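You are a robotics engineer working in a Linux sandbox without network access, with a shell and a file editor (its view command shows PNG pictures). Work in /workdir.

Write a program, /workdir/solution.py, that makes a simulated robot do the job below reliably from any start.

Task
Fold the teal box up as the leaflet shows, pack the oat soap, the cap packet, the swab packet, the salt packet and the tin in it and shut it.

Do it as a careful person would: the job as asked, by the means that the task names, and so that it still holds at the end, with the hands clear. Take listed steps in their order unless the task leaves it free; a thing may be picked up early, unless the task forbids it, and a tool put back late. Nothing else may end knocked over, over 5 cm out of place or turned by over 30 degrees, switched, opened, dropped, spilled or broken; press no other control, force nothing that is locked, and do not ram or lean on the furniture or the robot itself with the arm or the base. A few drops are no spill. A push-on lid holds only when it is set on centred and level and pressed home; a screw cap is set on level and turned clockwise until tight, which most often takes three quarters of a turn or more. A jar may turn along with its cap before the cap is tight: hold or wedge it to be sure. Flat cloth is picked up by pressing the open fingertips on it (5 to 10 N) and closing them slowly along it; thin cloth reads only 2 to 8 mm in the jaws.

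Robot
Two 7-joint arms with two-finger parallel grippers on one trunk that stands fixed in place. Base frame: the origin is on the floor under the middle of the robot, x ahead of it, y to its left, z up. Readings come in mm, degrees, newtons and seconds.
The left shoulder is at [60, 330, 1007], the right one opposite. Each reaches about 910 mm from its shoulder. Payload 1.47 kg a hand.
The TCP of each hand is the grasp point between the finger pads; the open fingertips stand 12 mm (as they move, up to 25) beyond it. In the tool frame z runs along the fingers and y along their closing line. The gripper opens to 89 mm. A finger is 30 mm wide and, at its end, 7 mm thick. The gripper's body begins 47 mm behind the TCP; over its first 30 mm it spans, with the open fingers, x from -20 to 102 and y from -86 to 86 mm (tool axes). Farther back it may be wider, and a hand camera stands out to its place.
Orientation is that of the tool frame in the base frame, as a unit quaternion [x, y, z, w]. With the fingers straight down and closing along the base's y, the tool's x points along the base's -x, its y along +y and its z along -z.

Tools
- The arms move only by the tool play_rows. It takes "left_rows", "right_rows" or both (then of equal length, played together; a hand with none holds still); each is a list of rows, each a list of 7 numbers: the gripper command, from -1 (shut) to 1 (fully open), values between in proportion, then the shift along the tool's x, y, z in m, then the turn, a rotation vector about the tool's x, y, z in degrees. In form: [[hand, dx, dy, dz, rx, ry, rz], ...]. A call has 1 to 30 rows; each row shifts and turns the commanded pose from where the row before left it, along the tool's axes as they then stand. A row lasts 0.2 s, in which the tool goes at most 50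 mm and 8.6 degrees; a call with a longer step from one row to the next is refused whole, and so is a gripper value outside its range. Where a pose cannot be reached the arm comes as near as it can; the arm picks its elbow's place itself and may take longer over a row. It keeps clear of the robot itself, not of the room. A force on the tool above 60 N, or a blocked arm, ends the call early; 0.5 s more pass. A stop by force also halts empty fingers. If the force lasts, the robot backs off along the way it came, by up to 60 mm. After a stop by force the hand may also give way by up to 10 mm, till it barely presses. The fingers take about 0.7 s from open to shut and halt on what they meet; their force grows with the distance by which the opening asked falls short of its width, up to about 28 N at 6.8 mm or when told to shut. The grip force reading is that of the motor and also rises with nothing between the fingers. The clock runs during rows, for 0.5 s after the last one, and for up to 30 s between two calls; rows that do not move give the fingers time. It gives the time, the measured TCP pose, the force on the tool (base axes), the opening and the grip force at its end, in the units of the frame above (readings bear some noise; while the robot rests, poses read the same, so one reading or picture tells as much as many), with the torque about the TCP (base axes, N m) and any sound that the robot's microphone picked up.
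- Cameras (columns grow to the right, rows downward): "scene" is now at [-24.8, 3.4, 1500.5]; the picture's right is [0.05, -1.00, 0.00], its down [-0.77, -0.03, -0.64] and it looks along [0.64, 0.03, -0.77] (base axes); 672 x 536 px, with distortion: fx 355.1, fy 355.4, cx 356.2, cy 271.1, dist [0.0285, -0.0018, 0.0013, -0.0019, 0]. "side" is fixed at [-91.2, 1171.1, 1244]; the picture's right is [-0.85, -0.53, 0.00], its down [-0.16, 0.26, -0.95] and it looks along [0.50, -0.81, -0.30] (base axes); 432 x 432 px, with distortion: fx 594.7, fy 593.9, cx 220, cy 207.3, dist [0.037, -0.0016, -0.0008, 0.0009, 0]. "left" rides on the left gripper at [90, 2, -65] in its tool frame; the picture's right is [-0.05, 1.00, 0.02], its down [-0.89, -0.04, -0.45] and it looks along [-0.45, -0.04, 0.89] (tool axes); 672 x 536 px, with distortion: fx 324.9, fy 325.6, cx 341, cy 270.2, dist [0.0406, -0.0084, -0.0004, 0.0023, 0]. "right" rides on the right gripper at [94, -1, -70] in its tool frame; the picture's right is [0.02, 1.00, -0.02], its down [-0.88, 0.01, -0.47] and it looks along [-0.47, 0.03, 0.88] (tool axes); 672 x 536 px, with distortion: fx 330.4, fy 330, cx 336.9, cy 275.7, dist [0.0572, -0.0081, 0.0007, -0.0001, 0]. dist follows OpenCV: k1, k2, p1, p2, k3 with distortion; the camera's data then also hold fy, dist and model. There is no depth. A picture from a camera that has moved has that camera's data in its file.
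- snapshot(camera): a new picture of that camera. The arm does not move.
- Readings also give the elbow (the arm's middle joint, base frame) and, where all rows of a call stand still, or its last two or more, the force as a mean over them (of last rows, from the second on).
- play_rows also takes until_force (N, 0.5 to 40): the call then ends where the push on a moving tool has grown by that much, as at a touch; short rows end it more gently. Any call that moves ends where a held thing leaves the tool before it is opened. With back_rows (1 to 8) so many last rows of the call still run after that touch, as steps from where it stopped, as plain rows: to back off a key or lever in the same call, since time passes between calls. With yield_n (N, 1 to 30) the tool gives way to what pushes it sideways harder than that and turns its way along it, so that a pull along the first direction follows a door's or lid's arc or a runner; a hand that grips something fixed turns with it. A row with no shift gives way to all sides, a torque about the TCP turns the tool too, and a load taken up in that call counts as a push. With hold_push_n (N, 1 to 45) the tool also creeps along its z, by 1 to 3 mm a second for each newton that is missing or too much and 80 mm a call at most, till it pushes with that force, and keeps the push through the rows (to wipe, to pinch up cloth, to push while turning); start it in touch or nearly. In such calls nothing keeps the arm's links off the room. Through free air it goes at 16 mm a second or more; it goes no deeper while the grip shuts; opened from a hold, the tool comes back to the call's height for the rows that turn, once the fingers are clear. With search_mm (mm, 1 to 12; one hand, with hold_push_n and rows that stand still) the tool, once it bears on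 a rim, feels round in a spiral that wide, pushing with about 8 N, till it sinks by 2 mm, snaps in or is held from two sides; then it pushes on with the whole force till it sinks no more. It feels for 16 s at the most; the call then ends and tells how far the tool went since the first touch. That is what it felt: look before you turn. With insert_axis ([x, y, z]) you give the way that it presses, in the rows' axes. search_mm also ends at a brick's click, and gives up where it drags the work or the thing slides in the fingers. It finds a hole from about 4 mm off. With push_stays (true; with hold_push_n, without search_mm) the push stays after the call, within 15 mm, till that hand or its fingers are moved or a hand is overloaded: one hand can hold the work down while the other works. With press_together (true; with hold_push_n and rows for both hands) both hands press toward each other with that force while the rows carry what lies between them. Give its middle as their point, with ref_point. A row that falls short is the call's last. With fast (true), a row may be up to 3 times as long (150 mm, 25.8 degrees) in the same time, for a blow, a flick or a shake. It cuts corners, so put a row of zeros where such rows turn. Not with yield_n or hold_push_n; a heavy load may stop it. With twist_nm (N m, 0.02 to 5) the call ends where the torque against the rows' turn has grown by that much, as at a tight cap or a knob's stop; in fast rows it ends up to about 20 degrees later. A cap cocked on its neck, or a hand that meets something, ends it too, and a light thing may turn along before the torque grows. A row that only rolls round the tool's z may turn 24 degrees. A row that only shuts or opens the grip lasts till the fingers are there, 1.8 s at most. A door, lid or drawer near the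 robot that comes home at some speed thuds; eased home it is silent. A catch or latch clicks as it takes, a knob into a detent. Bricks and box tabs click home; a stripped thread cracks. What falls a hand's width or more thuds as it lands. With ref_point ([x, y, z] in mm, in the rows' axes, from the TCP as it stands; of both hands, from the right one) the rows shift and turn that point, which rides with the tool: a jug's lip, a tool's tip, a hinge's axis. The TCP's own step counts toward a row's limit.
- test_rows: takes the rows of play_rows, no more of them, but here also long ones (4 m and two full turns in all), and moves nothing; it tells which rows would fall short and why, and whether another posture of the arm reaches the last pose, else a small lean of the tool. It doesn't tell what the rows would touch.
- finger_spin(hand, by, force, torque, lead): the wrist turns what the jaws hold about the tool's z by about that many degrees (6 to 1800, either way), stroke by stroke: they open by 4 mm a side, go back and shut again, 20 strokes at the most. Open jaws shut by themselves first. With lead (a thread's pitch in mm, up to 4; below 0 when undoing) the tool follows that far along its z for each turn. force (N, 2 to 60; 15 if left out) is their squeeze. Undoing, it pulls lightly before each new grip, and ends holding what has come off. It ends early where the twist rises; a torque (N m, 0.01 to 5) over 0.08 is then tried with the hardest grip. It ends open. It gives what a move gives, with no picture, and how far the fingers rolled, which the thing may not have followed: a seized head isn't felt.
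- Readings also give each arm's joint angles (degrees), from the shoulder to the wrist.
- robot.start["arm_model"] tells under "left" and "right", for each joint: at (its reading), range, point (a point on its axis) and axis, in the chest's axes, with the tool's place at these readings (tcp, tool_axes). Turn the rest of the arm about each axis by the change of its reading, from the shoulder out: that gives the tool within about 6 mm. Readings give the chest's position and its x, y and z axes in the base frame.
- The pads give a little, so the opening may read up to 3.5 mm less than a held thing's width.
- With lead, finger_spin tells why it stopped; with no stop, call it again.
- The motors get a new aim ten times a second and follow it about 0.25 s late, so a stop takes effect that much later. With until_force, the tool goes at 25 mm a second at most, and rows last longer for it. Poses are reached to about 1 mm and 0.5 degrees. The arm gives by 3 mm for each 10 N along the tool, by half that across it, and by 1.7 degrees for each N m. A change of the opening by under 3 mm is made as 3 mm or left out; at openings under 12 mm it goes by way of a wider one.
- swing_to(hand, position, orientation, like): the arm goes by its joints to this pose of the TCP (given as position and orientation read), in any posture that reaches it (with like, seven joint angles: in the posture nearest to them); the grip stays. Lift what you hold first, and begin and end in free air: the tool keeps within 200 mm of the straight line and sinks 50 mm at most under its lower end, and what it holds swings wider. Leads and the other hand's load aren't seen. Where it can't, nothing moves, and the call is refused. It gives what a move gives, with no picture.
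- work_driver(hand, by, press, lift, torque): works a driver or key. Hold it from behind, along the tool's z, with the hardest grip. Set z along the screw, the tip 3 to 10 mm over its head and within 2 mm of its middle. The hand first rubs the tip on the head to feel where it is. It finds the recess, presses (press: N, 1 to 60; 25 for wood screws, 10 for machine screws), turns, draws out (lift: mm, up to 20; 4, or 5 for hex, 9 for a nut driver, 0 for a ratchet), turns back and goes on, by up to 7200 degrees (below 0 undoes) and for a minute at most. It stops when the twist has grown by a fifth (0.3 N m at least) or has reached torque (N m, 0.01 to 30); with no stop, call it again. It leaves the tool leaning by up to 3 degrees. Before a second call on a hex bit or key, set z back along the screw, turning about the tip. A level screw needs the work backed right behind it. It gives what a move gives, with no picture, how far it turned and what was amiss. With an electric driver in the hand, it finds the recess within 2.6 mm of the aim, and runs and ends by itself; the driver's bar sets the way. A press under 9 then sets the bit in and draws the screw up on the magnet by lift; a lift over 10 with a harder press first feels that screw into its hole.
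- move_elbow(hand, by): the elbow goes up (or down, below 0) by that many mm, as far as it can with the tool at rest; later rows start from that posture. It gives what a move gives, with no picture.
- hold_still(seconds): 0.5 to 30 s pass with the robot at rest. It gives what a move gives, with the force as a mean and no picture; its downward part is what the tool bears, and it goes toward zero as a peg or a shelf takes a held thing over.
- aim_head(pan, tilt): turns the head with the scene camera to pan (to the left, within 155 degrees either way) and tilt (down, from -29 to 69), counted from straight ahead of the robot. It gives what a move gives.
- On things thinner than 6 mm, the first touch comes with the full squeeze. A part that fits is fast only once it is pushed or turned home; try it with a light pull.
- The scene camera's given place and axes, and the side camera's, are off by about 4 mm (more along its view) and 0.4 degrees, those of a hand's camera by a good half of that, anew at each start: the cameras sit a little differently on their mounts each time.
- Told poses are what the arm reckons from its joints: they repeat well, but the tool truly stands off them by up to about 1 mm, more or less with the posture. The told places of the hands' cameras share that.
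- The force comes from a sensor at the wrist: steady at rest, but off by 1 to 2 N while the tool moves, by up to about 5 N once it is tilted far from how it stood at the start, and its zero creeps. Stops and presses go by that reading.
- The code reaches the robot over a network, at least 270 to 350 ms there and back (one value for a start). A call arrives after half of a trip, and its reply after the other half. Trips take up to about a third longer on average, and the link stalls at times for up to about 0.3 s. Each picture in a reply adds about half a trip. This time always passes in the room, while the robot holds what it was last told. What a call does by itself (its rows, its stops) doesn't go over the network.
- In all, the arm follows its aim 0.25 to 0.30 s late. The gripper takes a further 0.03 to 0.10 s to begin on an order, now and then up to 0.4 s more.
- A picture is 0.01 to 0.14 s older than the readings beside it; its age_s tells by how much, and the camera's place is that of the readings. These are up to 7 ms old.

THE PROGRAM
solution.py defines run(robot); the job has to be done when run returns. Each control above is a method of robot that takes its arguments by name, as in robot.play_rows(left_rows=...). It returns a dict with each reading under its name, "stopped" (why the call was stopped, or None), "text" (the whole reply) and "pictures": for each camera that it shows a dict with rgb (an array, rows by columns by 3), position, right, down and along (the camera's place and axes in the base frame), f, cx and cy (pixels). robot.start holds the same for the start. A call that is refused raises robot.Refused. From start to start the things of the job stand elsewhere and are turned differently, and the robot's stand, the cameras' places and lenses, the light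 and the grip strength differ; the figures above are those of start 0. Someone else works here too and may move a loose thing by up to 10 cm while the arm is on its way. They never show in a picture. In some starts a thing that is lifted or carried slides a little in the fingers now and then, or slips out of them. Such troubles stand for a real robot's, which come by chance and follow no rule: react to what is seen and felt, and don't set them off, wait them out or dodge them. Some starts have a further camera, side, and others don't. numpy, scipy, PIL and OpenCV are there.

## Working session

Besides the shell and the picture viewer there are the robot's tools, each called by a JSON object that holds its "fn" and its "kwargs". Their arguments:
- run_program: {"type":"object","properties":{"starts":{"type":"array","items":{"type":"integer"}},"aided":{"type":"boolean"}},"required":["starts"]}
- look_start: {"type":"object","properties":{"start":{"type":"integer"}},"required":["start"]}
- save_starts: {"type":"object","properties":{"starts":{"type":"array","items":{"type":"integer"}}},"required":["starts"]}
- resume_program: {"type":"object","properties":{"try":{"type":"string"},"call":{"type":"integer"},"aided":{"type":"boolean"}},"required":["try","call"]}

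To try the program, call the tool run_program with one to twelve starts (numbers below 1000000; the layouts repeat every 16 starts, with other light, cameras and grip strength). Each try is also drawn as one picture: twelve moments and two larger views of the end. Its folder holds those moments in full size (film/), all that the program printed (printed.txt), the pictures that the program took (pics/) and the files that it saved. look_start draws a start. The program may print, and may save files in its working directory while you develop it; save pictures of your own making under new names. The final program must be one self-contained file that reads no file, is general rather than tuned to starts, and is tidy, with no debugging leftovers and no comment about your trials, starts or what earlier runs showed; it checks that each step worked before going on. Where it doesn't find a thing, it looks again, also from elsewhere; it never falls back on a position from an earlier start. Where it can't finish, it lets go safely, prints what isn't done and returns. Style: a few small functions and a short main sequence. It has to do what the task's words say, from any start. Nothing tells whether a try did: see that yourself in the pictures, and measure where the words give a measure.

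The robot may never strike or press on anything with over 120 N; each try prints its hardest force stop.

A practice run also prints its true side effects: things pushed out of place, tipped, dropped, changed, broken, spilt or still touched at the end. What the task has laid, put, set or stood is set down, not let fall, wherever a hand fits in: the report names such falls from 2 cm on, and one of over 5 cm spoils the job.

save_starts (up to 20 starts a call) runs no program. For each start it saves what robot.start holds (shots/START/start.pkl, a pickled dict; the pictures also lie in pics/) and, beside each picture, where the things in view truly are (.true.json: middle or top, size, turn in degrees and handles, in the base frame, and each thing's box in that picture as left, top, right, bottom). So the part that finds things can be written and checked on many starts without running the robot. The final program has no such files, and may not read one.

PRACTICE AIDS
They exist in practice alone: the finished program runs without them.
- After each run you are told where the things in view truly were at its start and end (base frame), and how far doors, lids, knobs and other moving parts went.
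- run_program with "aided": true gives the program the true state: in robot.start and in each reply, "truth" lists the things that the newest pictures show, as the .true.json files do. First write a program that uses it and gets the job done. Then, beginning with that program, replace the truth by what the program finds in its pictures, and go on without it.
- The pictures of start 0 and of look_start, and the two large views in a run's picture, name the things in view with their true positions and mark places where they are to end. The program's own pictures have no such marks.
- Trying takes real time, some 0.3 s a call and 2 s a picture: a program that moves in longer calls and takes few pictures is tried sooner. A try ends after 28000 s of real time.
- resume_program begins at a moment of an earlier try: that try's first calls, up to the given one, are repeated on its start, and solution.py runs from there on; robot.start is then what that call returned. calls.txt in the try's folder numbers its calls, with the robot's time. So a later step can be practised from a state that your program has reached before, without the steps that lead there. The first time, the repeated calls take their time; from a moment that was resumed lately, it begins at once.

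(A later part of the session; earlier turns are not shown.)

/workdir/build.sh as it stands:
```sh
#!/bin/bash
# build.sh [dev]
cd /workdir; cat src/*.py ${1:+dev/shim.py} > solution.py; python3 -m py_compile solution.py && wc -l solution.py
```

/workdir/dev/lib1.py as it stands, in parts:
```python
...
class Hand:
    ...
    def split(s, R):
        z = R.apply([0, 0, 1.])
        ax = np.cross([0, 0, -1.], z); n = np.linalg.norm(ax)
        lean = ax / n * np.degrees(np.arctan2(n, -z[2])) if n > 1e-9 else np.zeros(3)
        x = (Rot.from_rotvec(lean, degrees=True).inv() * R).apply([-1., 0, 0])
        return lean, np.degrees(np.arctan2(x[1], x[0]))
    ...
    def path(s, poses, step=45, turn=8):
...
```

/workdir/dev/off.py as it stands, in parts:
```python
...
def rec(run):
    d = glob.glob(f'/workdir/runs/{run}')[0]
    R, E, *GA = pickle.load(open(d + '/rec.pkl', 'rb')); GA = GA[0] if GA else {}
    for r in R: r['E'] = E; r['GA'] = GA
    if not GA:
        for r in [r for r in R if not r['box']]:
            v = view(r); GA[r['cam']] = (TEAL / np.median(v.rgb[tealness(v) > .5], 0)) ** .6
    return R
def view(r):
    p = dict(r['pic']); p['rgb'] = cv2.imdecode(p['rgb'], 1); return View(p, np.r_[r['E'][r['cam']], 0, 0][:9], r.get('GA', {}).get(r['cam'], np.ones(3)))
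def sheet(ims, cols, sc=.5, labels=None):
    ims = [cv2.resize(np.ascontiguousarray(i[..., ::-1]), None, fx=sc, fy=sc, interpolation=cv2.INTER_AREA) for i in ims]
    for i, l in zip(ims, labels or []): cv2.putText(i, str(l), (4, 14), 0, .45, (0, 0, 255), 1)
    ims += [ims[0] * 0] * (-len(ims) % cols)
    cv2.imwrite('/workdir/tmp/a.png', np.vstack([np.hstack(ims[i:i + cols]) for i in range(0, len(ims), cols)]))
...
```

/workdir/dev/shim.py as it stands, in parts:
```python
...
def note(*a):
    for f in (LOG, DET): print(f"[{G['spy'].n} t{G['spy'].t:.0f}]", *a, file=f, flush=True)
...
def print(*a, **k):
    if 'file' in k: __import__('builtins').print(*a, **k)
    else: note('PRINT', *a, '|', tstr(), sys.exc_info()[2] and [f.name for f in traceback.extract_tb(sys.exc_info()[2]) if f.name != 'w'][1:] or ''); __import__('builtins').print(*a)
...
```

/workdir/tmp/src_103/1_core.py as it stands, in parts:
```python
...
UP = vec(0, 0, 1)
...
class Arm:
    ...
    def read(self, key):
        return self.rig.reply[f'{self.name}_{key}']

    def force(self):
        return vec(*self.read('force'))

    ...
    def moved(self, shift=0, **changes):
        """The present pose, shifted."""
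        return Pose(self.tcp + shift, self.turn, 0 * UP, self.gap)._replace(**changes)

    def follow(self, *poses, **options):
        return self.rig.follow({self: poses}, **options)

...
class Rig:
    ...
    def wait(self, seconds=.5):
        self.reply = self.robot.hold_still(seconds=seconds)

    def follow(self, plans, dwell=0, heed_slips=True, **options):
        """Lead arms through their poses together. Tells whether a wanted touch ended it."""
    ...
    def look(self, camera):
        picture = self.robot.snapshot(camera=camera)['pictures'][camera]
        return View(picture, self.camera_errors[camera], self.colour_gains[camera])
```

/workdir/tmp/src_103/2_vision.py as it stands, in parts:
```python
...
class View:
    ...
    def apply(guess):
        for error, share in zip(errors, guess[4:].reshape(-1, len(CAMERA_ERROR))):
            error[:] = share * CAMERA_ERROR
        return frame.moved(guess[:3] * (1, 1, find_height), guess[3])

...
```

```bash
cd /workdir && cat dev/off.py; sed -n 83,92p runs/104_start5013/log.txt | cut -c1-250; grep -n "^5[12][0-9] " runs/104_start5013/detail.txt | cut -c1-170; grep -h "grip oat" runs/09[3-9]_*/log.txt runs/10*/log.txt | cut -c1-100 | awk '{$1="";$2="";print}' | sort -k12 -n | tail -70
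```

```text
import glob, pickle, time, json, sys
for f in sorted(glob.glob('/workdir/src/*.py')): exec(compile(open(f).read(), f, 'exec'))
np.set_printoptions(suppress=True, precision=1, linewidth=200)
NAMES=('oat soap', 'cap packet', 'swab packet', 'salt packet', 'tin')
def survey(n):
    D = pickle.load(open(f'/workdir/data/s{n}.pkl', 'rb'))
    M = {c: np.zeros(9) for c in ('left', 'right', 'scene')}
    for d in D: d['view'] = View(d['pic'], M[d['cam']], np.ones(3))
    return D, M, D[0]['truth']
def true_frame(T):
    ax=[]; 
    for k,t in T.items():
        if 'axis' in t: ax.append(nearest(bearing(t['axis']),T['teal box']['yaw'],90))
    P={'lid':(0,223.5),'lid flap':(0,329.9),'back wall':(0,113),'front wall':(0,-115.3),'wall top':(0,-144.7),'inner wall':(0,-173.3),'left side':(-110,-1.1),'right side':(110,-1.1)}
    A=np.array([P[k] for k in P if 'teal box '+k in T]); B=np.array([T['teal box '+k]['centre'][:2] for k in P if 'teal box '+k in T])
    a=(A-A.mean(0))@[1,1j]; b=(B-B.mean(0))@[1,1j]; yaw=np.degrees(np.angle((b*a.conj()).sum()))
    o=B.mean(0)-spin(UP,yaw).apply([*A.mean(0),0])[:2]
    z=(T['teal box']['centre'][2]+sum(T['teal box']['foot_top_z']))/3
    return Frame(vec(*o,z),nearest(yaw,0,180),1 if abs(yaw)<90 else -1)

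def calibrated(n):
    D,M,T=survey(n); C=pickle.load(open('/workdir/data/cal.pkl','rb'))
    for k in M: M[k][:]=C[n][1][k]
    return D,T,Frame(*C[n][0])

def rec(run):
    d = glob.glob(f'/workdir/runs/{run}')[0]
    R, E, *GA = pickle.load(open(d + '/rec.pkl', 'rb')); GA = GA[0] if GA else {}
    for r in R: r['E'] = E; r['GA'] = GA
    if not GA:
        for r in [r for r in R if not r['box']]:
            v = view(r); GA[r['cam']] = (TEAL / np.median(v.rgb[tealness(v) > .5], 0)) ** .6
    return R
def view(r):
    p = dict(r['pic']); p['rgb'] = cv2.imdecode(p['rgb'], 1); return View(p, np.r_[r['E'][r['cam']], 0, 0][:9], r.get('GA', {}).get(r['cam'], np.ones(3)))
def sheet(ims, cols, sc=.5, labels=None):
    ims = [cv2.resize(np.ascontiguousarray(i[..., ::-1]), None, fx=sc, fy=sc, interpolation=cv2.INTER_AREA) for i in ims]
    for i, l in zip(ims, labels or []): cv2.putText(i, str(l), (4, 14), 0, .45, (0, 0, 255), 1)
    ims += [ims[0] * 0] * (-len(ims) % cols)
    cv2.imwrite('/workdir/tmp/a.png', np.vstack([np.hstack(ims[i:i + cols]) for i in range(0, len(ims), cols)]))
def draw(r, frame=None, angles=None):
    v = view(r); im = np.ascontiguousarray(v.picture['rgb']).copy()
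    fr = frame or Frame(*r['box'][0])
    for f in box_faces(angles or r['box'][1]): cv2.polylines(im, [np.int32(np.clip(v.project(fr.world(f)), -3000, 3000))], True, (255, 0, 0), 1)
    return im
def show(run, ns, cols=3, sc=.6):
    R = [r for r in rec(run) if r['n'] in ns]
    sheet([draw(r) for r in R], cols, sc, [f"{r['n']} {r['cam']}" for r in R])
def tang(r, name):
    T = r['truth']; far, near = ('right', 'left') if abs(T['teal box']['yaw']) < 90 else ('left', 'right')
    t = T.get('teal box ' + name.replace('far', far).replace('near', near).replace('wing', 'lid wing').replace('flap', 'lid flap'))
    return t['now'] if t else np.nan
class FakeRig: arms = (0, 1)
def fake_box(r):
    b = Box(FakeRig, None, Frame(*r['box'][0])); b.angles.update(r['box'][1])
    if r.get('site'): s = r['site']; b.site = Site(Frame(*s[0]), s[1], Frame(*s[2]), Frame(*s[3]), s[4])
    return b
def terr(r, fr):
    t = r['truth']['teal box']; return np.r_[fr.local(vec(*t['centre']) + vec(*1.2 * ray(t['yaw'] + 90), 0))[:2], nearest(t['yaw'] - fr.yaw, 0, 180)]
[512 t1114] ===== pack oat soap
[518 t1128] found oat soap 0.96 [  4.4  -0.1 -10.6] [243.3  -5.3  -0.8] 12
[518 t1128] slot [-48. -25.   0.] 0
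[522 t1142]   !! ['move_thing', 'pick_up'] stopped in row 5 (right hand): the held thing left the tool; the commanded pose is now the measured one
[523 t1144] grip oat soap est 65.3 asked 58.2 gap 60.0 N 6.6 ('s', 6.8)
[534 t1167] found oat soap 0.99 [  0.2   1.  -12.6] [-49.7 -24.4  -0.8] 90
[537 t1167] locate 0.0 707 [ 0.7 -0.5] 0.2 err [0.3 0.7 0.8] -0.0 0
[537 t1167] ===== pack cap packet
[541 t1176] found cap packet 0.96 [ 0.9  0.6 -9.6] [ 164.4 -322.2   -0.8] -72
[541 t1176] slot [-35.  46.   0.] -90
464:513 t1120 park/settle L [-181.6 663.6 301.1] F[0.1 0.2 0.4] g0 q[-38, -24, -2, 123, -1, 81, -40] fS=91 fFE=90 fBE=90 FW=90 WT=88 IW=92 nS=91 nFE=90 nBE=91 (array([0. 
465:515 t1124 look_down_at/settle R [204.3 -23.7 275.7] F[ 0.2 -0.2 -0.6] g0 q[15, -5, 0, 120, 0, 38, 0] fS=91 fFE=90 fBE=90 FW=90 WT=88 IW=92 BW=31 fW=97 nFE=90 (array([
466:517 t1128 find_thing/look_down_at R [204.4 -23.7 275.9] F[ 0.3 -0.1 -0.6] g89 q[15, -5, 0, 120, 0, 39, 0] fS=91 fFE=90 fBE=90 FW=90 WT=88 IW=92 BW=31 fW=97 nFE=90 (ar
469:519 t1134 move_thing/pick_up R [243.8 -5.3 59.5] F[ 0.5 -0. -0.2] g89 q[12, 34, 5, 93, -4, 53, -76] fS=91 fFE=90 fBE=90 FW=90 WT=88 IW=92 BW=31 fW=97 (array([0. , 0.1
470:521 t1139 pick_up/feel_to R [243.8 -4.6 -1. ] F[ 0.4 -0.2 -0.7] g89 q[13, 40, 3, 94, -3, 46, -76] fS=91 fFE=90 fBE=90 FW=90 WT=88 IW=92 BW=31 fW=97 (array([0. , 0.1, 
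472:522 t1142 move_thing/pick_up R [243.7 -4.7 -2.1] F[ 0.6 -0.5 -1.3] g62 q[13, 40, 3, 94, -3, 46, -76] fS=91 fFE=90 fBE=90 FW=90 WT=88 IW=92 BW=31 fW=97 (array([0. , 0.
473:523 t1144 move_thing/pick_up R [243.6 -4.6 -2.4] F[ 0.6 -0.3 -0.8] g60 q[13, 40, 3, 94, -3, 46, -76] fS=91 fFE=90 fBE=90 FW=90 WT=88 IW=92 BW=31 fW=97 (array([0. , 0.
475:524 t1145 move_thing/carry R [243.8 -4.9 28.4] F[ 0.4 -0.2 -1.2] g60 q[13, 37, 4, 94, -3, 50, -76] fS=91 fFE=90 fBE=90 FW=90 WT=88 IW=92 BW=31 fW=97 (array([0. , 0.1,
476:525 t1150 move_thing/carry R [-48.5 -24.5 68.3] F[ 0.4 -0.2 -1.2] g60 q[29, -11, 4, 152, 1, 39, 42] fS=91 fFE=90 FW=90 WT=88 IW=92 BW=31 nS=91 nFE=90 nBE=91 (array([0
477:526 t1151 move_thing/carry R [-47.8 -25.4 68.4] F[ 0.5 -0.3 -1. ] g60 q[29, -11, 4, 152, 1, 39, 41] fS=91 fFE=90 FW=90 WT=88 IW=92 BW=31 nS=91 nFE=90 nBE=91 (array([0
478:527 t1155 move_thing/set_down R [-47.6 -24.7 -0.7] F[ 0.3 -0.4 -0.6] g60 q[29, 1, 4, 154, 0, 25, 42] fS=91 fFE=90 FW=90 WT=88 IW=92 BW=31 nS=91 nFE=90 nBE=91 (array([
479:528 t1157 move_thing/set_down R [-47.5 -24.6 -0.6] F[ 0.3 -0.1 -0.7] g70 q[29, 1, 4, 154, 0, 25, 42] fS=91 fFE=90 FW=90 WT=88 IW=92 BW=31 nS=91 nFE=90 nBE=91 (array([
480:529 t1159 move_thing/set_down R [-48.1 -25.1 60.2] F[ 0.3 -0.4 -0.9] g70 q[29, -10, 4, 152, 1, 38, 41] fS=91 fFE=90 FW=90 WT=88 IW=92 BW=31 nS=91 nFE=90 nBE=91 (array
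  grip oat soap est 56.7 asked 54.0 gap 57.5 N 10.5 ('s', 4.0)
  grip oat soap est 58.8 asked 54.8 gap 56.9 N 3.9 ('s', 3.2)
  grip oat soap est 58.8 asked 54.8 gap 56.9 N 4.5 ('s', 3.2)
  grip oat soap est 58.8 asked 54.8 gap 57.1 N 4.5 ('s', 3.2)
  grip oat soap est 58.8 asked 54.8 gap 57.1 N 4.7 ('s', 3.2)
  grip oat soap est 58.8 asked 54.8 gap 57.6 N 7.0 ('s', 3.2)
  grip oat soap est 58.8 asked 54.8 gap 58.9 N 12.2 ('s', 4.2)
  grip oat soap est 58.8 asked 54.8 gap 58.9 N 13.5 ('s', 4.2)
  grip oat soap est 58.8 asked 57.3 gap 62.4 N 14.8 ('s', 5.7)
  grip oat soap est 61.0 asked 57.0 gap 58.3 N 3.0 ('s', 2.0)
  grip oat soap est 61.0 asked 57.0 gap 58.8 N 3.4 ('s', 2.0)
  grip oat soap est 61.0 asked 57.0 gap 59.1 N 5.1 ('s', 3.0)
  grip oat soap est 61.0 asked 57.0 gap 59.1 N 5.9 ('s', 3.0)
  grip oat soap est 61.0 asked 57.0 gap 59.2 N 4.8 ('s', 2.0)
  grip oat soap est 61.0 asked 57.0 gap 59.2 N 5.6 ('s', 3.0)
  grip oat soap est 61.0 asked 57.0 gap 59.2 N 5.7 ('s', 3.0)
  grip oat soap est 61.0 asked 57.0 gap 59.2 N 6.1 ('s', 2.0)
  grip oat soap est 61.0 asked 57.0 gap 60.0 N 6.2 ('s', 6.0)
  grip oat soap est 61.0 asked 57.0 gap 60.0 N 7.2 ('s', 6.0)
  grip oat soap est 61.0 asked 57.0 gap 61.1 N 10.6 ('s', 5.0)
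  grip oat soap est 61.0 asked 57.0 gap 61.2 N 10.6 ('s', 5.0)
  grip oat soap est 61.0 asked 57.0 gap 61.2 N 10.7 ('s', 5.0)
  grip oat soap est 61.0 asked 57.0 gap 61.2 N 11.0 ('s', 5.0)
  grip oat soap est 61.0 asked 57.0 gap 61.2 N 9.7 ('s', 6.0)
  grip oat soap est 61.0 asked 57.0 gap 61.6 N 9.6 ('s', 6.0)
  grip oat soap est 61.0 asked 57.0 gap 62.1 N 12.7 ('s', 5.0)
  grip oat soap est 61.0 asked 58.7 gap 61.7 N 6.5 ('s', 3.3)
  grip oat soap est 61.0 asked 59.5 gap 62.7 N 9.5 ('s', 6.5)
  grip oat soap est 61.0 asked 60.0 gap 63.2 N 10.4 ('s', 6.0)
  grip oat soap est 63.1 asked 59.1 gap 61.5 N 4.7 ('s', 2.9)
  grip oat soap est 63.1 asked 59.1 gap 61.5 N 5.9 ('s', 2.9)
  grip oat soap est 63.1 asked 59.1 gap 61.5 N 6.1 ('s', 2.9)
  grip oat soap est 63.1 asked 59.1 gap 61.5 N 6.2 ('s', 2.9)
  grip oat soap est 63.1 asked 59.1 gap 61.6 N 5.1 ('s', 3.9)
  grip oat soap est 63.1 asked 59.1 gap 61.6 N 5.7 ('s', 3.9)
  grip oat soap est 63.1 asked 59.1 gap 62.7 N 12.6 ('s', 6.9)
  grip oat soap est 63.1 asked 59.1 gap 62.8 N 10.1 ('s', 3.9)
  grip oat soap est 63.1 asked 59.1 gap 62.8 N 10.7 ('s', 3.9)
  grip oat soap est 63.1 asked 59.1 gap 62.9 N 10.7 ('s', 3.9)
  grip oat soap est 63.1 asked 59.1 gap 62.9 N 11.0 ('s', 3.9)
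  grip oat soap est 63.1 asked 59.1 gap 63.2 N 12.9 ('s', 6.9)
  grip oat soap est 63.1 asked 59.1 gap 63.2 N 9.6 ('s', 3.9)
  grip oat soap est 63.1 asked 59.1 gap 64.0 N 13.6 ('s', 6.9)
  grip oat soap est 63.1 asked 59.1 gap 64.0 N 13.8 ('s', 5.9)
  grip oat soap est 63.1 asked 60.9 gap 64.4 N 10.1 ('s', 5.1)
  grip oat soap est 63.1 asked 60.9 gap 64.4 N 13.1 ('s', 4.1)
  grip oat soap est 63.1 asked 61.4 gap 64.5 N 7.7 ('s', 3.6)
  grip oat soap est 63.1 asked 61.6 gap 64.9 N 7.0 ('s', 3.4)
  grip oat soap est 65.3 asked 58.2 gap 60.0 N 6.6 ('s', 6.8)
  grip oat soap est 65.3 asked 61.3 gap 63.7 N 7.1 ('s', 3.7)
  grip oat soap est 65.3 asked 61.3 gap 64.0 N 3.9 ('s', 3.7)
  grip oat soap est 65.3 asked 61.3 gap 64.0 N 5.2 ('s', 3.7)
  grip oat soap est 65.3 asked 61.3 gap 64.7 N 9.3 ('s', 4.7)
  grip oat soap est 65.3 asked 61.3 gap 64.7 N 9.5 ('s', 4.7)
  grip oat soap est 65.3 asked 61.3 gap 64.8 N 7.9 ('s', 3.7)
  grip oat soap est 65.3 asked 61.3 gap 64.9 N 10.4 ('s', 3.7)
  grip oat soap est 65.3 asked 61.3 gap 65.3 N 11.6 ('s', 3.7)
  grip oat soap est 65.3 asked 61.3 gap 65.5 N 11.0 ('s', 4.7)
  grip oat soap est 65.3 asked 61.3 gap 65.5 N 11.1 ('s', 4.7)
  grip oat soap est 65.3 asked 61.3 gap 65.5 N 13.9 ('s', 4.7)
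  grip oat soap est 65.3 asked 61.3 gap 65.5 N 13.9 ('s', 4.7)
  grip oat soap est 65.3 asked 63.0 gap 64.3 N 3.3 ('s', 2.0)
  grip oat soap est 67.4 asked 60.4 gap 61.6 N 3.2 ('s', 1.6)
  grip oat soap est 67.4 asked 63.4 gap 65.1 N 6.8 ('s', 3.6)
  grip oat soap est 67.4 asked 63.4 gap 65.5 N 5.1 ('s', 3.6)
  grip oat soap est 67.4 asked 63.4 gap 66.9 N 10.1 ('s', 3.6)
  grip oat soap est 67.4 asked 63.4 gap 67.3 N 10.2 ('s', 3.6)
```

```bash
cd /workdir && cat > tmp/v.py <<'E'
exec(open('/workdir/dev/off.py').read())
R=rec('104_start5013')
for r in R:
    if r['n'] in (518,520,534): print(r['n'], r['truth']['oat soap'])
ims=[]
for r in R:
    if r['n'] in (518,520,534): ims.append(view(r).picture['rgb'])
sheet(ims,3,.8)
E
python3 tmp/v.py; ls runs/103_start5013/pics/*.png | xargs -n1 basename | awk -F_ '$1>490' | tr '\n' ' '; sed -n 505,570p runs/103_start5013/calls.txt | tr '\n' ';'
```

```text
518 {'name': 'oat soap', 'centre': [637.0, -168.0, 759.0], 'size': [65.0, 44.0, 21.0], 'yaw': 4.0, 'tilt': 0, 'foot_top_z': [749.0, 770.0], 'n': 518}
520 {'name': 'oat soap', 'centre': [637.0, -168.0, 759.0], 'size': [65.0, 44.0, 21.0], 'yaw': 4.0, 'tilt': 0, 'foot_top_z': [749.0, 770.0], 'n': 520}
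534 {'name': 'oat soap', 'centre': [349.0, -141.0, 761.0], 'size': [65.0, 44.0, 21.0], 'yaw': -99.0, 'tilt': 0, 'foot_top_z': [751.0, 772.0], 'n': 534}
491_scene.png 492_left.png 493_right.png 502_scene.png 503_left.png 504_right.png 524_scene.png 525_left.png 526_right.png 532_right.png 534_right.png 544_scene.png 549_scene.png 550_left.png 551_right.png 552_scene.png 553_left.png 554_right.png 559_scene.png 560_left.png 561_right.png 567_right.png 569_right.png 583_right.png 584_scene.png 585_left.png 586_right.png 590_right.png 592_right.png 605_right.png 606_scene.png 607_left.png 608_right.png 612_right.png 614_right.png 624_scene.png 629_scene.png 630_left.png 631_right.png 632_scene.png 633_left.png 634_right.png 639_scene.png 640_left.png 641_right.png 647_right.png 649_right.png 662_right.png 663_scene.png 664_left.png 665_right.png 671_left.png 673_left.png 683_scene.png 688_scene.png 689_left.png 690_right.png 691_scene.png 692_left.png 693_right.png 698_scene.png 699_left.png 700_right.png 706_left.png 708_left.png 724_right.png 725_scene.png 726_left.png 727_right.png 733_left.png 735_left.png 751_right.png 752_scene.png 753_left.png 754_right.png 758_right.png 759_scene.png 760_left.png 761_right.png 765_right.png 766_scene.png 767_left.png 768_right.png 772_right.png 773_scene.png 774_left.png 775_right.png 779_right.png 780_scene.png 781_left.png 782_right.png 786_right.png 787_scene.png 788_left.png 789_right.png 794_scene.png 795_left.png 796_right.png 826_scene.png 827_left.png 828_right.png 505 1090.0 s snapshot;506 1092.2 s snapshot;507 1092.7 s snapshot;508 1093.5 s snapshot;509 1095.0 s swing_to;510 1096.5 s hold_still;511 1097.7 s swing_to;512 1099.1 s hold_still;513 1099.5 s snapshot;514 1100.0 s snapshot;515 1100.6 s snapshot;516 1103.3 s swing_to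;517 1104.7 s hold_still;518 1106.5 s swing_to;519 1108.0 s hold_still;520 1109.4 s play_rows;521 1109.8 s snapshot;522 1116.4 s play_rows;523 1116.8 s snapshot;524 1120.6 s play_rows;525 1122.9 s play_rows;526 1125.5 s play_rows;527 1127.1 s play_rows;528 1131.7 s play_rows;529 1132.8 s play_rows;530 1136.8 s play_rows;531 1138.9 s play_rows;532 1141.0 s play_rows;533 1143.2 s play_rows;534 1145.6 s swing_to;535 1147.0 s hold_still;536 1148.5 s play_rows;537 1148.9 s snapshot;538 1150.8 s snapshot;539 1151.3 s snapshot;540 1151.9 s snapshot;541 1154.7 s swing_to;542 1156.1 s hold_still;543 1157.2 s play_rows;544 1157.5 s snapshot;545 1162.8 s play_rows;546 1163.1 s snapshot;547 1167.0 s play_rows;548 1169.3 s play_rows;549 1170.8 s play_rows;550 1176.5 s play_rows;551 1177.7 s play_rows;552 1181.7 s play_rows;553 1183.8 s play_rows;554 1186.0 s play_rows;555 1188.3 s play_rows;556 1190.4 s swing_to;557 1191.8 s hold_still;558 1193.5 s play_rows;559 1193.9 s snapshot;560 1196.0 s snapshot;561 1196.6 s snapshot;562 1197.2 s snapshot;563 1199.9 s swing_to;564 1201.3 s hold_still;565 1202.5 s play_rows;566 1202.8 s snapshot;567 1208.4 s play_rows;568 1208.9 s snapshot;569 1212.8 s play_rows;570 1215.0 s play_rows;
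```

View /workdir/tmp/a.png

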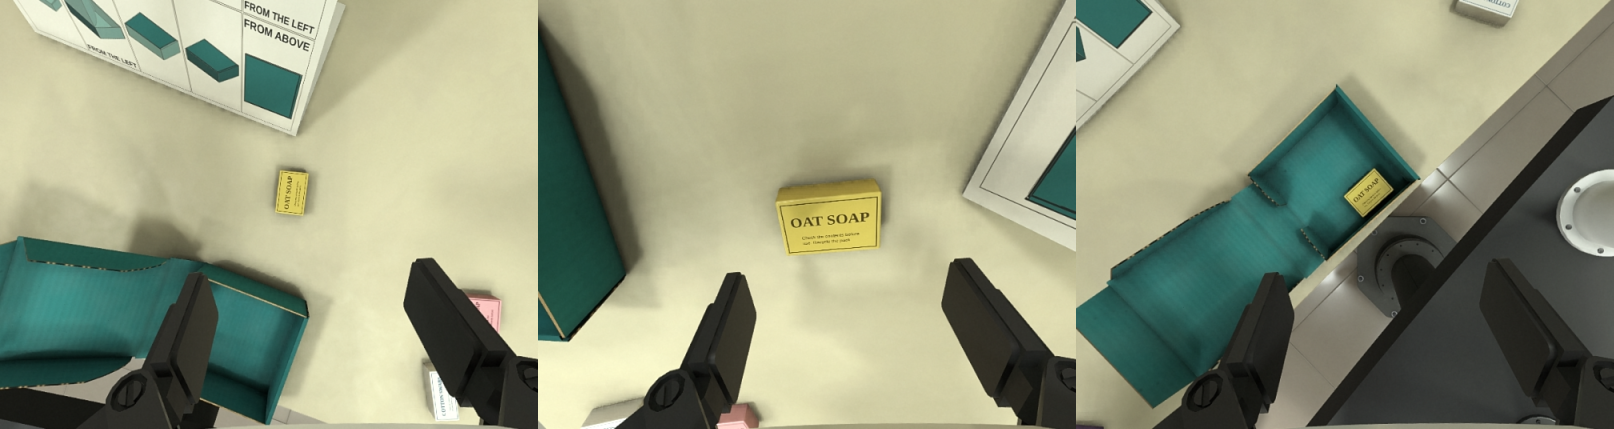

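```bash
cd /workdir && python3 - <<'E'
import glob,os
calls=[l.split() for l in open('runs/103_start5013/calls.txt')]
snaps=[int(c[0]) for c in calls if c[-1]=='snapshot']
pics=sorted(os.path.basename(p) for p in glob.glob('runs/103_start5013/pics/*.png') if not os.path.basename(p).startswith('000'))
print(len(snaps),len(pics))
m=dict(zip(snaps,pics))
prev=0
for c in calls:
    n=int(c[0]); t=float(c[1])
    if 478<n<560: print(n, c[-1][:6], round(t-prev,1), m.get(n,''), end=' | ')
    prev=t
E
```

```text
183 183
479 snapsh 0.6 525_left.png | 480 snapsh 0.7 526_right.png | 481 swing_ 4.2  | 482 hold_s 1.4  | 483 swing_ 2.1  | 484 hold_s 1.4  | 485 play_r 1.7  | 486 snapsh 0.4 532_right.png | 487 play_r 5.8  | 488 snapsh 0.4 534_right.png | 489 play_r 3.8  | 490 play_r 2.7  | 491 play_r 1.8  | 492 play_r 1.9  | 493 play_r 2.1  | 494 play_r 2.1  | 495 play_r 2.3  | 496 swing_ 2.8  | 497 hold_s 1.4  | 498 snapsh 0.3 544_scene.png | 499 swing_ 3.4  | 500 hold_s 1.4  | 501 swing_ 2.4  | 502 hold_s 1.4  | 503 snapsh 0.3 549_scene.png | 504 snapsh 0.6 550_left.png | 505 snapsh 0.6 551_right.png | 506 snapsh 2.2 552_scene.png | 507 snapsh 0.5 553_left.png | 508 snapsh 0.8 554_right.png | 509 swing_ 1.5  | 510 hold_s 1.5  | 511 swing_ 1.2  | 512 hold_s 1.4  | 513 snapsh 0.4 559_scene.png | 514 snapsh 0.5 560_left.png | 515 snapsh 0.6 561_right.png | 516 swing_ 2.7  | 517 hold_s 1.4  | 518 swing_ 1.8  | 519 hold_s 1.5  | 520 play_r 1.4  | 521 snapsh 0.4 567_right.png | 522 play_r 6.6  | 523 snapsh 0.4 569_right.png | 524 play_r 3.8  | 525 play_r 2.3  | 526 play_r 2.6  | 527 play_r 1.6  | 528 play_r 4.6  | 529 play_r 1.1  | 530 play_r 4.0  | 531 play_r 2.1  | 532 play_r 2.1  | 533 play_r 2.2  | 534 swing_ 2.4  | 535 hold_s 1.4  | 536 play_r 1.5  | 537 snapsh 0.4 583_right.png | 538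 snapsh 1.9 584_scene.png | 539 snapsh 0.5 585_left.png | 540 snapsh 0.6 586_right.png | 541 swing_ 2.8  | 542 hold_s 1.4  | 543 play_r 1.1  | 544 snapsh 0.3 590_right.png | 545 play_r 5.3  | 546 snapsh 0.3 592_right.png | 547 play_r 3.9  | 548 play_r 2.3  | 549 play_r 1.5  | 550 play_r 5.7  | 551 play_r 1.2  | 552 play_r 4.0  | 553 play_r 2.1  | 554 play_r 2.2  | 555 play_r 2.3  | 556 swing_ 2.1  | 557 hold_s 1.4  | 558 play_r 1.7  | 559 snapsh 0.4 605_right.png | 
```

```bash
cd /workdir && cat > tmp/c.py <<'E'
arm = rig.right
def st(tag): note(tag, 'asked', round(arm.gap, 1), 'gap', arm.read('finger_gap'), 'N', arm.read('grasp_force'), 'F', arm.force(), rig.reply['stopped'], {k: v for k, v in T['oat soap'].items() if k not in ('name', 'n')})
rig.look('right'); st('start')
for g in (61.3, 58.25, 55.2):
    arm.follow(arm.moved(gap=g), dwell=.8, heed_slips=False)
    st('closed')
    rig.wait(1); st('held')
    rig.look('right')
note(rig.reply['text'][-400:])
E
python3 dev/res.py 104_start5013 521 tmp/c.py
```

```text
1517 solution.py
```

{"fn": "resume_program", "kwargs": {"try": "103_start5013", "call": 489, "aided": true}}

```text
start 5013: the program ran to its end; ended at 1076 s after 12 calls; force stops 0; side effects: guest soap broken; guest soap is still touched; picture: runs/107_start5013/film.png
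truly, at the start (base frame, mm): teal box middle [491.0, 7.0, 750.0], turned -21.0 degrees; oat soap middle [637.0, -168.0, 759.0], turned 4.0 degrees; teal box inside top [491.0, 8.0, 751.0], turned -21.0 degrees; cap packet middle [588.0, -345.0, 758.0], turned 9.0 degrees; swab packet middle [476.0, -343.0, 759.0], turned 18.0 degrees; salt packet middle [478.0, 422.0, 759.0], turned 35.0 degrees; tin middle [700.0, 376.0, 758.0], turned 157.0 degrees; teal box inner wall middle [428.0, -154.0, 750.0], turned to -0.0 degrees (shut 90.0, open 0.0); teal box wall top middle [439.0, -127.0, 750.0], turned to -0.0 degrees (shut 90.0, open 0.0); teal box front wall middle [449.0, -100.0, 750.0], turned to -0.0 degrees (shut 90.0, open 0.0); teal box right front ear middle [552.0, -139.0, 750.0], turned to -0.0 degrees (shut 90.0, open 0.0); teal box left front ear middle [347.0, -59.0, 750.0], turned to -0.0 degrees (shut 90.0, open 0.0); teal box left back ear middle [429.0, 153.0, 750.0], turned to 0.0 degrees (shut 90.0, open 0.0); teal box back wall middle [532.0, 113.0, 750.0], turned to -0.0 degrees (shut 90.0, open 0.0); teal box left side middle [388.0, 47.0, 750.0], turned to -0.0 degrees (shut 90.0, open 0.0); teal box left lid wing middle [479.0, 257.0, 750.0], turned to 0.0 degrees (shut 90.0, open 0.0)
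truly, at the end (base frame, mm): teal box middle [409.0, -126.0, 750.0], turned -8.0 degrees; oat soap middle [640.0, -169.0, 759.0], turned 3.0 degrees; teal box inside top [409.0, -125.0, 751.0], turned -8.0 degrees; cap packet middle [513.0, -469.0, 758.0], turned 9.0 degrees; swab packet middle [385.0, -444.0, 759.0], turned 18.0 degrees; salt packet middle [443.0, 466.0, 759.0], turned 36.0 degrees; tin middle [700.0, 376.0, 758.0], turned 157.0 degrees; teal box right side middle [492.0, -137.0, 777.0], turned to 89.8 degrees (shut 90.0, open 0.0); teal box right front ear middle [452.0, -219.0, 777.0], turned to 87.5 degrees (shut 90.0, open 0.0); teal box right back ear middle [474.0, -50.0, 777.0], turned to 91.5 degrees (shut 90.0, open 0.0); teal box front wall middle [395.0, -231.0, 770.0], turned to 46.2 degrees (shut 90.0, open 0.0); teal box inner wall middle [395.0, -229.0, 809.0], turned to 66.0 degrees (shut 90.0, open 0.0); teal box wall top middle [393.0, -250.0, 791.0], turned to 32.5 degrees (shut 90.0, open 0.0); teal box back wall middle [424.0, -16.0, 763.0], turned to 28.7 degrees (shut 90.0, open 0.0); teal box right lid wing middle [513.0, 71.0, 827.0], turned to 97.5 degrees (shut 90.0, open 0.0); leaflet middle [855.0, 32.0, 882.0], turned -100.0 degrees
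truly, parts that move: teal box inner wall turns from 90 (shut) to 0 (open) degrees: -0 at the start, -0 to 116.1 on the way, 66 at the end; teal box wall top turns from 90 (shut) to 0 (open) degrees: -0 at the start, -0 to 89.2 on the way, 32.5 at the end; teal box front wall turns from 90 (shut) to 0 (open) degrees: -0 at the start, -0 to 90.9 on the way, 46.2 at the end; teal box right front ear turns from 90 (shut) to 0 (open) degrees: -0 at the start, -45.5 to 142.8 on the way, 87.5 at the end; teal box left front ear turns from 90 (shut) to 0 (open) degrees: -0 at the start, -52.7 to 163.5 on the way, 94 at the end; teal box left back ear turns from 90 (shut) to 0 (open) degrees: 0 at the start, -52.6 to 159.6 on the way, 92 at the end; teal box back wall turns from 90 (shut) to 0 (open) degrees: -0 at the start, -0.4 to 28.7 on the way, 28.7 at the end; teal box left side turns from 90 (shut) to 0 (open) degrees: -0 at the start, -0 to 155.9 on the way, 91.2 at the end
```

```bash
cd /workdir && cut -c1-330 runs/107_start5013/log.txt
```

```text
[523 t1061] start asked 88.8 gap 88.8 N 0.1 F [ 0.3 -0.2 -0.6] None {'centre': [637.0, -168.0, 759.0], 'size': [65.0, 44.0, 21.0], 'yaw': 4.0, 'tilt': 0, 'foot_top_z': [749.0, 770.0]}
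[524 t1064]   !! [] heard: crack stopped in row 5 (right hand): the held thing left the tool; the commanded pose is now the measured one
[524 t1064] closed asked 61.3 gap 60.9 N 0.1 F [ 0.6 -0.3 -0.6] stopped in row 5 (right hand): the held thing left the tool; the commanded pose is now the measured one {'centre': [641.0, -169.0, 759.0], 'size': [65.0, 44.0, 21.0], 'yaw': 3.0, 'tilt': 0, 'foot_top_z': [749.0, 770.0]}
[525 t1066] held asked 61.3 gap 60.9 N 0.1 F [ 0.4 -0.2 -0.6] None {'centre': [641.0, -169.0, 759.0], 'size': [65.0, 44.0, 21.0], 'yaw': 3.0, 'tilt': 0, 'foot_top_z': [749.0, 770.0]}
[527 t1068] closed asked 58.2 gap 58.8 N 2.2 F [ 0.5 -0.1 -0.1] None {'centre': [640.0, -169.0, 759.0], 'size': [65.0, 44.0, 21.0], 'yaw': 3.0, 'tilt': 0, 'foot_top_z': [749.0, 770.0]}
[528 t1070] held asked 58.2 gap 58.8 N 2.4 F [ 0.4 -0.2  0. ] None {'centre': [640.0, -169.0, 759.0], 'size': [65.0, 44.0, 21.0], 'yaw': 3.0, 'tilt': 0, 'foot_top_z': [749.0, 770.0]}
[530 t1073] closed asked 55.2 gap 57.6 N 7.5 F [ 0.5 -0.1  2. ] None {'centre': [640.0, -169.0, 759.0], 'size': [65.0, 44.0, 21.0], 'yaw': 3.0, 'tilt': 0, 'foot_top_z': [749.0, 770.0]}
[531 t1075] held asked 55.2 gap 57.6 N 7.2 F [ 0.  -0.3  1.6] None {'centre': [640.0, -169.0, 759.0], 'size': [65.0, 44.0, 21.0], 'yaw': 3.0, 'tilt': 0, 'foot_top_z': [749.0, 770.0]}
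[532 t1075] 0.725, 0.002, -0.001]
right_force: [0.0, -0.3, 1.6]
right_mean force: [0.2, -0.21, 1.9]
right_wrist_torque: [0.07, 0.01, 0.02]
right_finger_gap: 57.6
right_grasp_force: 7.2
right_joint angles: [12.1, 39.2, 4.0, 94.9, -3.2, 45.9, -75.5]
right_elbow: [280.0, -279.0, 1201.1]
chest position: [0.1, -0.0, 1006.8]
chest axes: [[1.0, 0.0, 0.0], [0.0, 1.0, 0.0], [0.0, 0.0, 1.0]]
head pan, tilt: [0.0, 52.0]
[533 t1075] END fS=90 fFE=88 fBE=92 FW=46 WT=32 IW=66 BW=29 fW=98
```

```bash
cd /workdir && ls -d runs/08[2-8]_* | tr '\n' ' '; for d in $(ls -d runs/08[2-4]_* | head -3); do echo $d; cut -c1-260 $d/log.txt | head -24; done
```

```text
runs/082_start220 runs/082_start304 runs/082_start308 runs/082_start310 runs/083_start310 runs/084_start310 runs/085_start308 runs/085_start310 runs/086_start304 runs/086_start306 runs/086_start308 runs/086_start310 runs/086_start312 runs/086_start313 runs/086_start319 runs/087_start306 runs/088_start306 runs/082_start220
[25 t55] survey Frame(origin=array([435.2,  -0.5, 746.8]), yaw=1.5283041296557034, flip=1) (array([ 0.7, -0.3,  0.2]), 0.5, 0) Frame(origin=array([324.2,  22.7, 746. ]), yaw=4.0, flip=1)
[29 t67] found cap packet 0.88 [-0.8  0.  -9. ] [121.4 389.4  -0.8] -44
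[54 t120]   !! [] heard: crack
[54 t120] GRIP cap packet 50.0 46.7 -2:+1.9/0 0:-0.1/0 1:-0.4/1 2:-0.4/4 3:-0.7/5 4:-0.7/7 5:-1.3/9 6:-1.3/12 7:-1.9/13 9:-3.3/14 14:-6.8/14CRACK
[61 t131] found tin 0.87 [-0.2  1.7 -9. ] [ 48.6 376.   -0.8] -68
[86 t184] GRIP tin 43.0 40.5 -2:+2.5/0 0:+0.5/0 1:-0.1/1 2:-0.1/24 3:-0.1/18 4:-0.1/19 5:-0.1/18 6:-0.7/19 7:-0.7/19 9:-0.7/20 14:-0.7/25
[95 t200] found swab packet 0.91 [-0.2  1.  -9. ] [  88.1 -317.    -0.8] 25
[120 t253]   !! [] heard: crack
[120 t253] GRIP swab packet 34.0 34.1 -2:+2.0/0 0:-0.1/0 1:-0.1/1 2:-0.4/4 3:-0.4/5 4:-0.4/7 5:-0.9/9 6:-0.9/12 7:-1.2/14 9:-2.4/16 14:-5.3/20CRACK
[127 t264] found oat soap 0.85 [ -0.2   1.5 -10. ] [ 222.3 -275.    -0.8] 58
[152 t317] GRIP oat soap 62.0 63.1 -2:+2.4/0 0:+0.3/0 1:-0.5/0 2:-1.7/0 3:-2.3/0 4:-3.7/0 5:-4.3/0 6:-5.7/0 7:-6.3/0 9:-8.4/0 14:-13.6/0
[159 t327] found salt packet 0.86 [ 0.2  0.1 -9. ] [314.9 -45.8  -0.8] -38
[168 t352]   !! [] stopped in row 5 (right hand): the held thing left the tool; the commanded pose is now the measured one
[168 t352] GRIP salt packet stopped in row 5 (right hand): the held thing left the tool; the commanded pose is now the measured one
[174 t363] END 
runs/082_start304
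[25 t56] survey Frame(origin=array([582.2,  25.9, 744. ]), yaw=27.14936260280937, flip=1) (array([ 1.2, -0.4, -0. ]), -0.1, 0) Frame(origin=array([341.9,  -6. , 743.2]), yaw=-1.0, flip=1)
[29 t71] found cap packet 0.91 [-0.4  0.4 -8.8] [-154.8 -377.4   -0.8] -69
[54 t123] GRIP cap packet 50.0 50.1 -2:+2.1/0 0:+0.0/0 1:+0.0/1 2:+0.0/3 3:+0.0/6 4:+0.0/8 5:-0.3/12 6:-0.3/12 7:-0.3/16 9:-0.3/20 14:-0.3/21
[61 t134] found tin 0.86 [ 0.  -0.5 -8.8] [-106.  -237.1   -0.8] -51
[86 t196] GRIP tin 42.0 40.5 -2:+1.5/0 0:-0.4/0 1:-0.7/1 2:-0.7/2 3:-0.7/3 4:-0.7/4 5:-0.7/6 6:-0.7/20 7:-0.7/20 9:-0.7/20 14:-0.7/21
[95 t213] found swab packet 0.94 [-1.2  0.4 -8.8] [ 73.1 419.5  -0.8] 39
[120 t264] GRIP swab packet 32.0 31.8 -2:+2.0/0 0:+0.1/0 1:-0.4/2 2:-0.4/4 3:-0.4/6 4:-0.4/7 5:-0.4/12 6:-0.4/12 7:-0.4/17 9:-0.4/20 14:-0.4/21
[134 t285] found oat soap 0.58 [ 1.4 -1.8 -8.8] [304.2 332.1  -0.8] 42
[159 t336] GRIP oat soap 59.0 58.8 -2:+1.8/0 0:+0.1/0 1:+0.1/2 2:+0.1/4 3:+0.1/6 4:-0.1/10 5:-0.1/12 6:-0.1/12 7:-0.1/16 9:-0.1/21 14:-0.1/21
[168 t355] found salt packet 0.86 [-0.7  1.  -9.8] [  40.7 -321.9   -0.8] 30
[193 t410] GRIP salt packet 56.0 56.1 -2:+2.1/1 0:-0.1/0 1:-0.4/1 2:-0.4/4 3:-0.4/6 4:-0.4/8 5:-0.4/10 6:-0.9/13 7:-0.9/17 9:-0.9/20 14:-0.9/21
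[197 t416] END 
runs/082_start308
[25 t56] survey Frame(origin=array([ 591.7, -179.6,  737.8]), yaw=9.025961719478214, flip=1) (array([0.2, 0.7, 0.2]), -0.0, 0) Frame(origin=array([412.9, -41.6, 737. ]), yaw=-5.75, flip=1)
[29 t72] found cap packet 0.99 [-0.1 -0.1 -9. ] [-194.3 -153.9   -0.8] -12
[48 t112]   !! [] heard: crack
[54 t124] GRIP cap packet 50.0 50.1 -2:+1.9/0 0:+0.4/1 1:-0.1/2 2:-0.5/3 3:-0.7/5 4:-2.0/4 5:-2.5/5 6:-3.6/5CRACK 7:-4.5/6 9:-6.4/6 14:-10.8/8
[61 t136] found tin 0.89 [ -1.3   0.7 -10. ] [ -40.5 -369.9   -0.8] -39
[72 t160]   !! [] stopped in row 5 (right hand): the held thing left the tool; the commanded pose is now the measured one
[72 t160] GRIP tin stopped in row 5 (right hand): the held thing left the tool; the commanded pose is now the measured one
[81 t174] found swab packet 0.96 [ 1.5  0.4 -9. ] [ 39.4 395.7  -0.8] -99
[84 t185] GRIP swab packet the fingers met something on their way
[93 t201] found oat soap 0.99 [  0.5  -0.9 -10. ] [195.9 386.7  -0.8] 27
[118 t253] GRIP oat soap 60.0 61.0 -2:+2.0/0 0:+0.1/0 1:+0.1/2 2:-0.4/4 3:-0.4/5 4:-0.8/7 5:-1.3/10 6:-1.7/13 7:-1.7/14 9:-1.9/17 14:-2.4/28
[126 t271]   !! ['find_thing', 'look_down_at'] heard: thud
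[127 t271] found salt packet 0.97 [  0.6   0.5 -10. ] [ -71.5 -251.8   -0.8] 18
[150 t320]   !! [] heard: crack
[152 t324] GRIP salt packet 53.0 52.3 -2:+1.8/0 0:+0.2/1 1:-0.2/2 2:-0.6/4 3:-0.6/5 4:-1.1/7 5:-1.7/9 6:-2.6/9 7:-3.5/9 9:-5.5/11CRACK 14:-9.0/13
[156 t331] END 
```

```bash
cd /workdir && cat > tmp/c.py <<'E'
arm = rig.right
def go(g, dwell=.8):
    t0 = G['spy'].t
    arm.follow(arm.moved(gap=g), dwell=dwell, heed_slips=False)
    return f"{g:.1f}->{arm.read('finger_gap')}/{arm.read('grasp_force')}N({G['spy'].t - t0:.1f}s)" + 'CRACK' * ('crack' in rig.reply['text'])
note('free', *[go(g) for g in (72, 89, 75, 89, 80, 76.9, 73.8, 89)])
note('two-stage', go(68.3), go(61.3))
for k in range(4):
    w = arm.read('finger_gap')
    a = go(89); arm.follow(arm.moved(arm.turn.apply((0, 4 * (-1) ** k, 0))))
    note('two-stage', go(w + 3), go(w - 3.7)) if k % 2 == 0 else note('direct', go(w - 3.7))
E
python3 dev/res.py 104_start5013 521 tmp/c.py
```

```text
1517 solution.py
```

{"fn": "resume_program", "kwargs": {"try": "103_start5013", "call": 489, "aided": true}}

```text
start 5013: the program ran to its end; ended at 1112 s after 26 calls; force stops 0; side effects: guest soap broken; guest soap is still touched; picture: runs/108_start5013/film.png
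truly, at the start (base frame, mm): teal box middle [491.0, 7.0, 750.0], turned -21.0 degrees; oat soap middle [637.0, -168.0, 759.0], turned 4.0 degrees; teal box inside top [491.0, 8.0, 751.0], turned -21.0 degrees; cap packet middle [588.0, -345.0, 758.0], turned 9.0 degrees; swab packet middle [476.0, -343.0, 759.0], turned 18.0 degrees; salt packet middle [478.0, 422.0, 759.0], turned 35.0 degrees; tin middle [700.0, 376.0, 758.0], turned 157.0 degrees; teal box inner wall middle [428.0, -154.0, 750.0], turned to -0.0 degrees (shut 90.0, open 0.0); teal box wall top middle [439.0, -127.0, 750.0], turned to -0.0 degrees (shut 90.0, open 0.0); teal box front wall middle [449.0, -100.0, 750.0], turned to -0.0 degrees (shut 90.0, open 0.0); teal box right front ear middle [552.0, -139.0, 750.0], turned to -0.0 degrees (shut 90.0, open 0.0); teal box left front ear middle [347.0, -59.0, 750.0], turned to -0.0 degrees (shut 90.0, open 0.0); teal box left back ear middle [429.0, 153.0, 750.0], turned to 0.0 degrees (shut 90.0, open 0.0); teal box back wall middle [532.0, 113.0, 750.0], turned to -0.0 degrees (shut 90.0, open 0.0); teal box left side middle [388.0, 47.0, 750.0], turned to -0.0 degrees (shut 90.0, open 0.0); teal box left lid wing middle [479.0, 257.0, 750.0], turned to 0.0 degrees (shut 90.0, open 0.0)
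truly, at the end (base frame, mm): teal box middle [409.0, -126.0, 750.0], turned -8.0 degrees; oat soap middle [642.0, -168.0, 759.0], turned 3.0 degrees; teal box inside top [409.0, -125.0, 751.0], turned -8.0 degrees; cap packet middle [513.0, -469.0, 758.0], turned 9.0 degrees; swab packet middle [385.0, -444.0, 759.0], turned 18.0 degrees; salt packet middle [443.0, 466.0, 759.0], turned 36.0 degrees; tin middle [700.0, 376.0, 758.0], turned 157.0 degrees; teal box right side middle [492.0, -137.0, 777.0], turned to 89.8 degrees (shut 90.0, open 0.0); teal box right front ear middle [452.0, -219.0, 777.0], turned to 87.5 degrees (shut 90.0, open 0.0); teal box right back ear middle [474.0, -50.0, 777.0], turned to 91.5 degrees (shut 90.0, open 0.0); teal box front wall middle [395.0, -231.0, 770.0], turned to 46.2 degrees (shut 90.0, open 0.0); teal box inner wall middle [395.0, -229.0, 809.0], turned to 66.0 degrees (shut 90.0, open 0.0); teal box wall top middle [393.0, -250.0, 791.0], turned to 32.5 degrees (shut 90.0, open 0.0); teal box back wall middle [424.0, -16.0, 763.0], turned to 28.7 degrees (shut 90.0, open 0.0); teal box right lid wing middle [513.0, 71.0, 827.0], turned to 97.5 degrees (shut 90.0, open 0.0); leaflet middle [855.0, 32.0, 882.0], turned -100.0 degrees
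truly, parts that move: teal box inner wall turns from 90 (shut) to 0 (open) degrees: -0 at the start, -0 to 66 on the way, 66 at the end; teal box wall top turns from 90 (shut) to 0 (open) degrees: -0 at the start, -0 to 32.5 on the way, 32.5 at the end; teal box front wall turns from 90 (shut) to 0 (open) degrees: -0 at the start, -0 to 46.2 on the way, 46.2 at the end; teal box right front ear turns from 90 (shut) to 0 (open) degrees: -0 at the start, -0 to 87.5 on the way, 87.5 at the end; teal box left front ear turns from 90 (shut) to 0 (open) degrees: -0 at the start, -0 to -0 on the way, -0 at the end; teal box left back ear turns from 90 (shut) to 0 (open) degrees: 0 at the start, 0 to 0 on the way, 0 at the end; teal box back wall turns from 90 (shut) to 0 (open) degrees: -0 at the start, -0 to 28.7 on the way, 28.7 at the end; teal box left side turns from 90 (shut) to 0 (open) degrees: -0 at the start, -0 to -0 on the way, -0 at the end
```

```bash
cd /workdir && cut -c1-330 runs/108_start5013/log.txt
```

```text
[530 t1078] free 72.0->71.7/0.1N(2.1s) 89.0->88.8/0.1N(2.1s) 75.0->74.7/0.1N(2.6s) 89.0->88.8/0.1N(2.1s) 80.0->79.5/0.1N(2.2s) 76.9->76.8/0.0N(1.9s) 73.8->73.5/0.2N(2.0s) 89.0->88.8/0.0N(2.1s)
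[532 t1084] two-stage 68.3->68.7/0.0N(2.2s) 61.3->62.4/5.5N(3.2s)
[536 t1092] two-stage 65.4->66.0/0.1N(2.1s) 58.7->60.3/7.5N(2.4s)
[539 t1098] direct 56.6->58.5/7.6N(2.5s)
[543 t1105]   !! ['go'] heard: crack
[543 t1105] two-stage 61.5->62.1/0.1N(2.2s) 54.8->57.3/7.9N(2.1s)CRACK
[546 t1111] direct 53.6->56.4/11.4N(2.5s)
[547 t1111] END fS=90 fFE=88 fBE=92 FW=46 WT=32 IW=66 BW=29 fW=98
```

```bash
cd /workdir && cat > tmp/c.py <<'E'
arm = rig.right
def go(g, dwell=.8, up=0):
    t0 = G['spy'].t
    arm.follow(arm.moved(up * UP, gap=g), dwell=dwell, heed_slips=False)
    return f"{g:.1f}->{arm.read('finger_gap')}/{arm.read('grasp_force')}N({G['spy'].t - t0:.1f}s)" + 'CRACK' * ('crack' in rig.reply['text'])
def hold():
    rig.wait(.5); return f"{arm.read('finger_gap')}/{arm.read('grasp_force')}N"
arm.follow(arm.moved(40 * UP))
for g in 61.3, 46, 29:
    note('free moving', go(g + 26), go(g, 0, 1), hold(), hold(), hold(), '| still', go(g + 26), go(g, 0), hold(), hold())
    arm.follow(arm.moved(-UP))
go(89); arm.follow(arm.moved(-39 * UP))
note('moving', go(61.3, 0, -1), hold(), hold(), hold(), go(61.3))
for k in range(3):
    w = arm.read('finger_gap')
    go(89, up=1); arm.follow(arm.moved(arm.turn.apply((0, 4 * (-1) ** k, 0))))
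    note('moving', go(w - 3.7, 0, -1), hold(), hold())
E
python3 dev/res.py 104_start5013 521 tmp/c.py
```

```text
1517 solution.py
```

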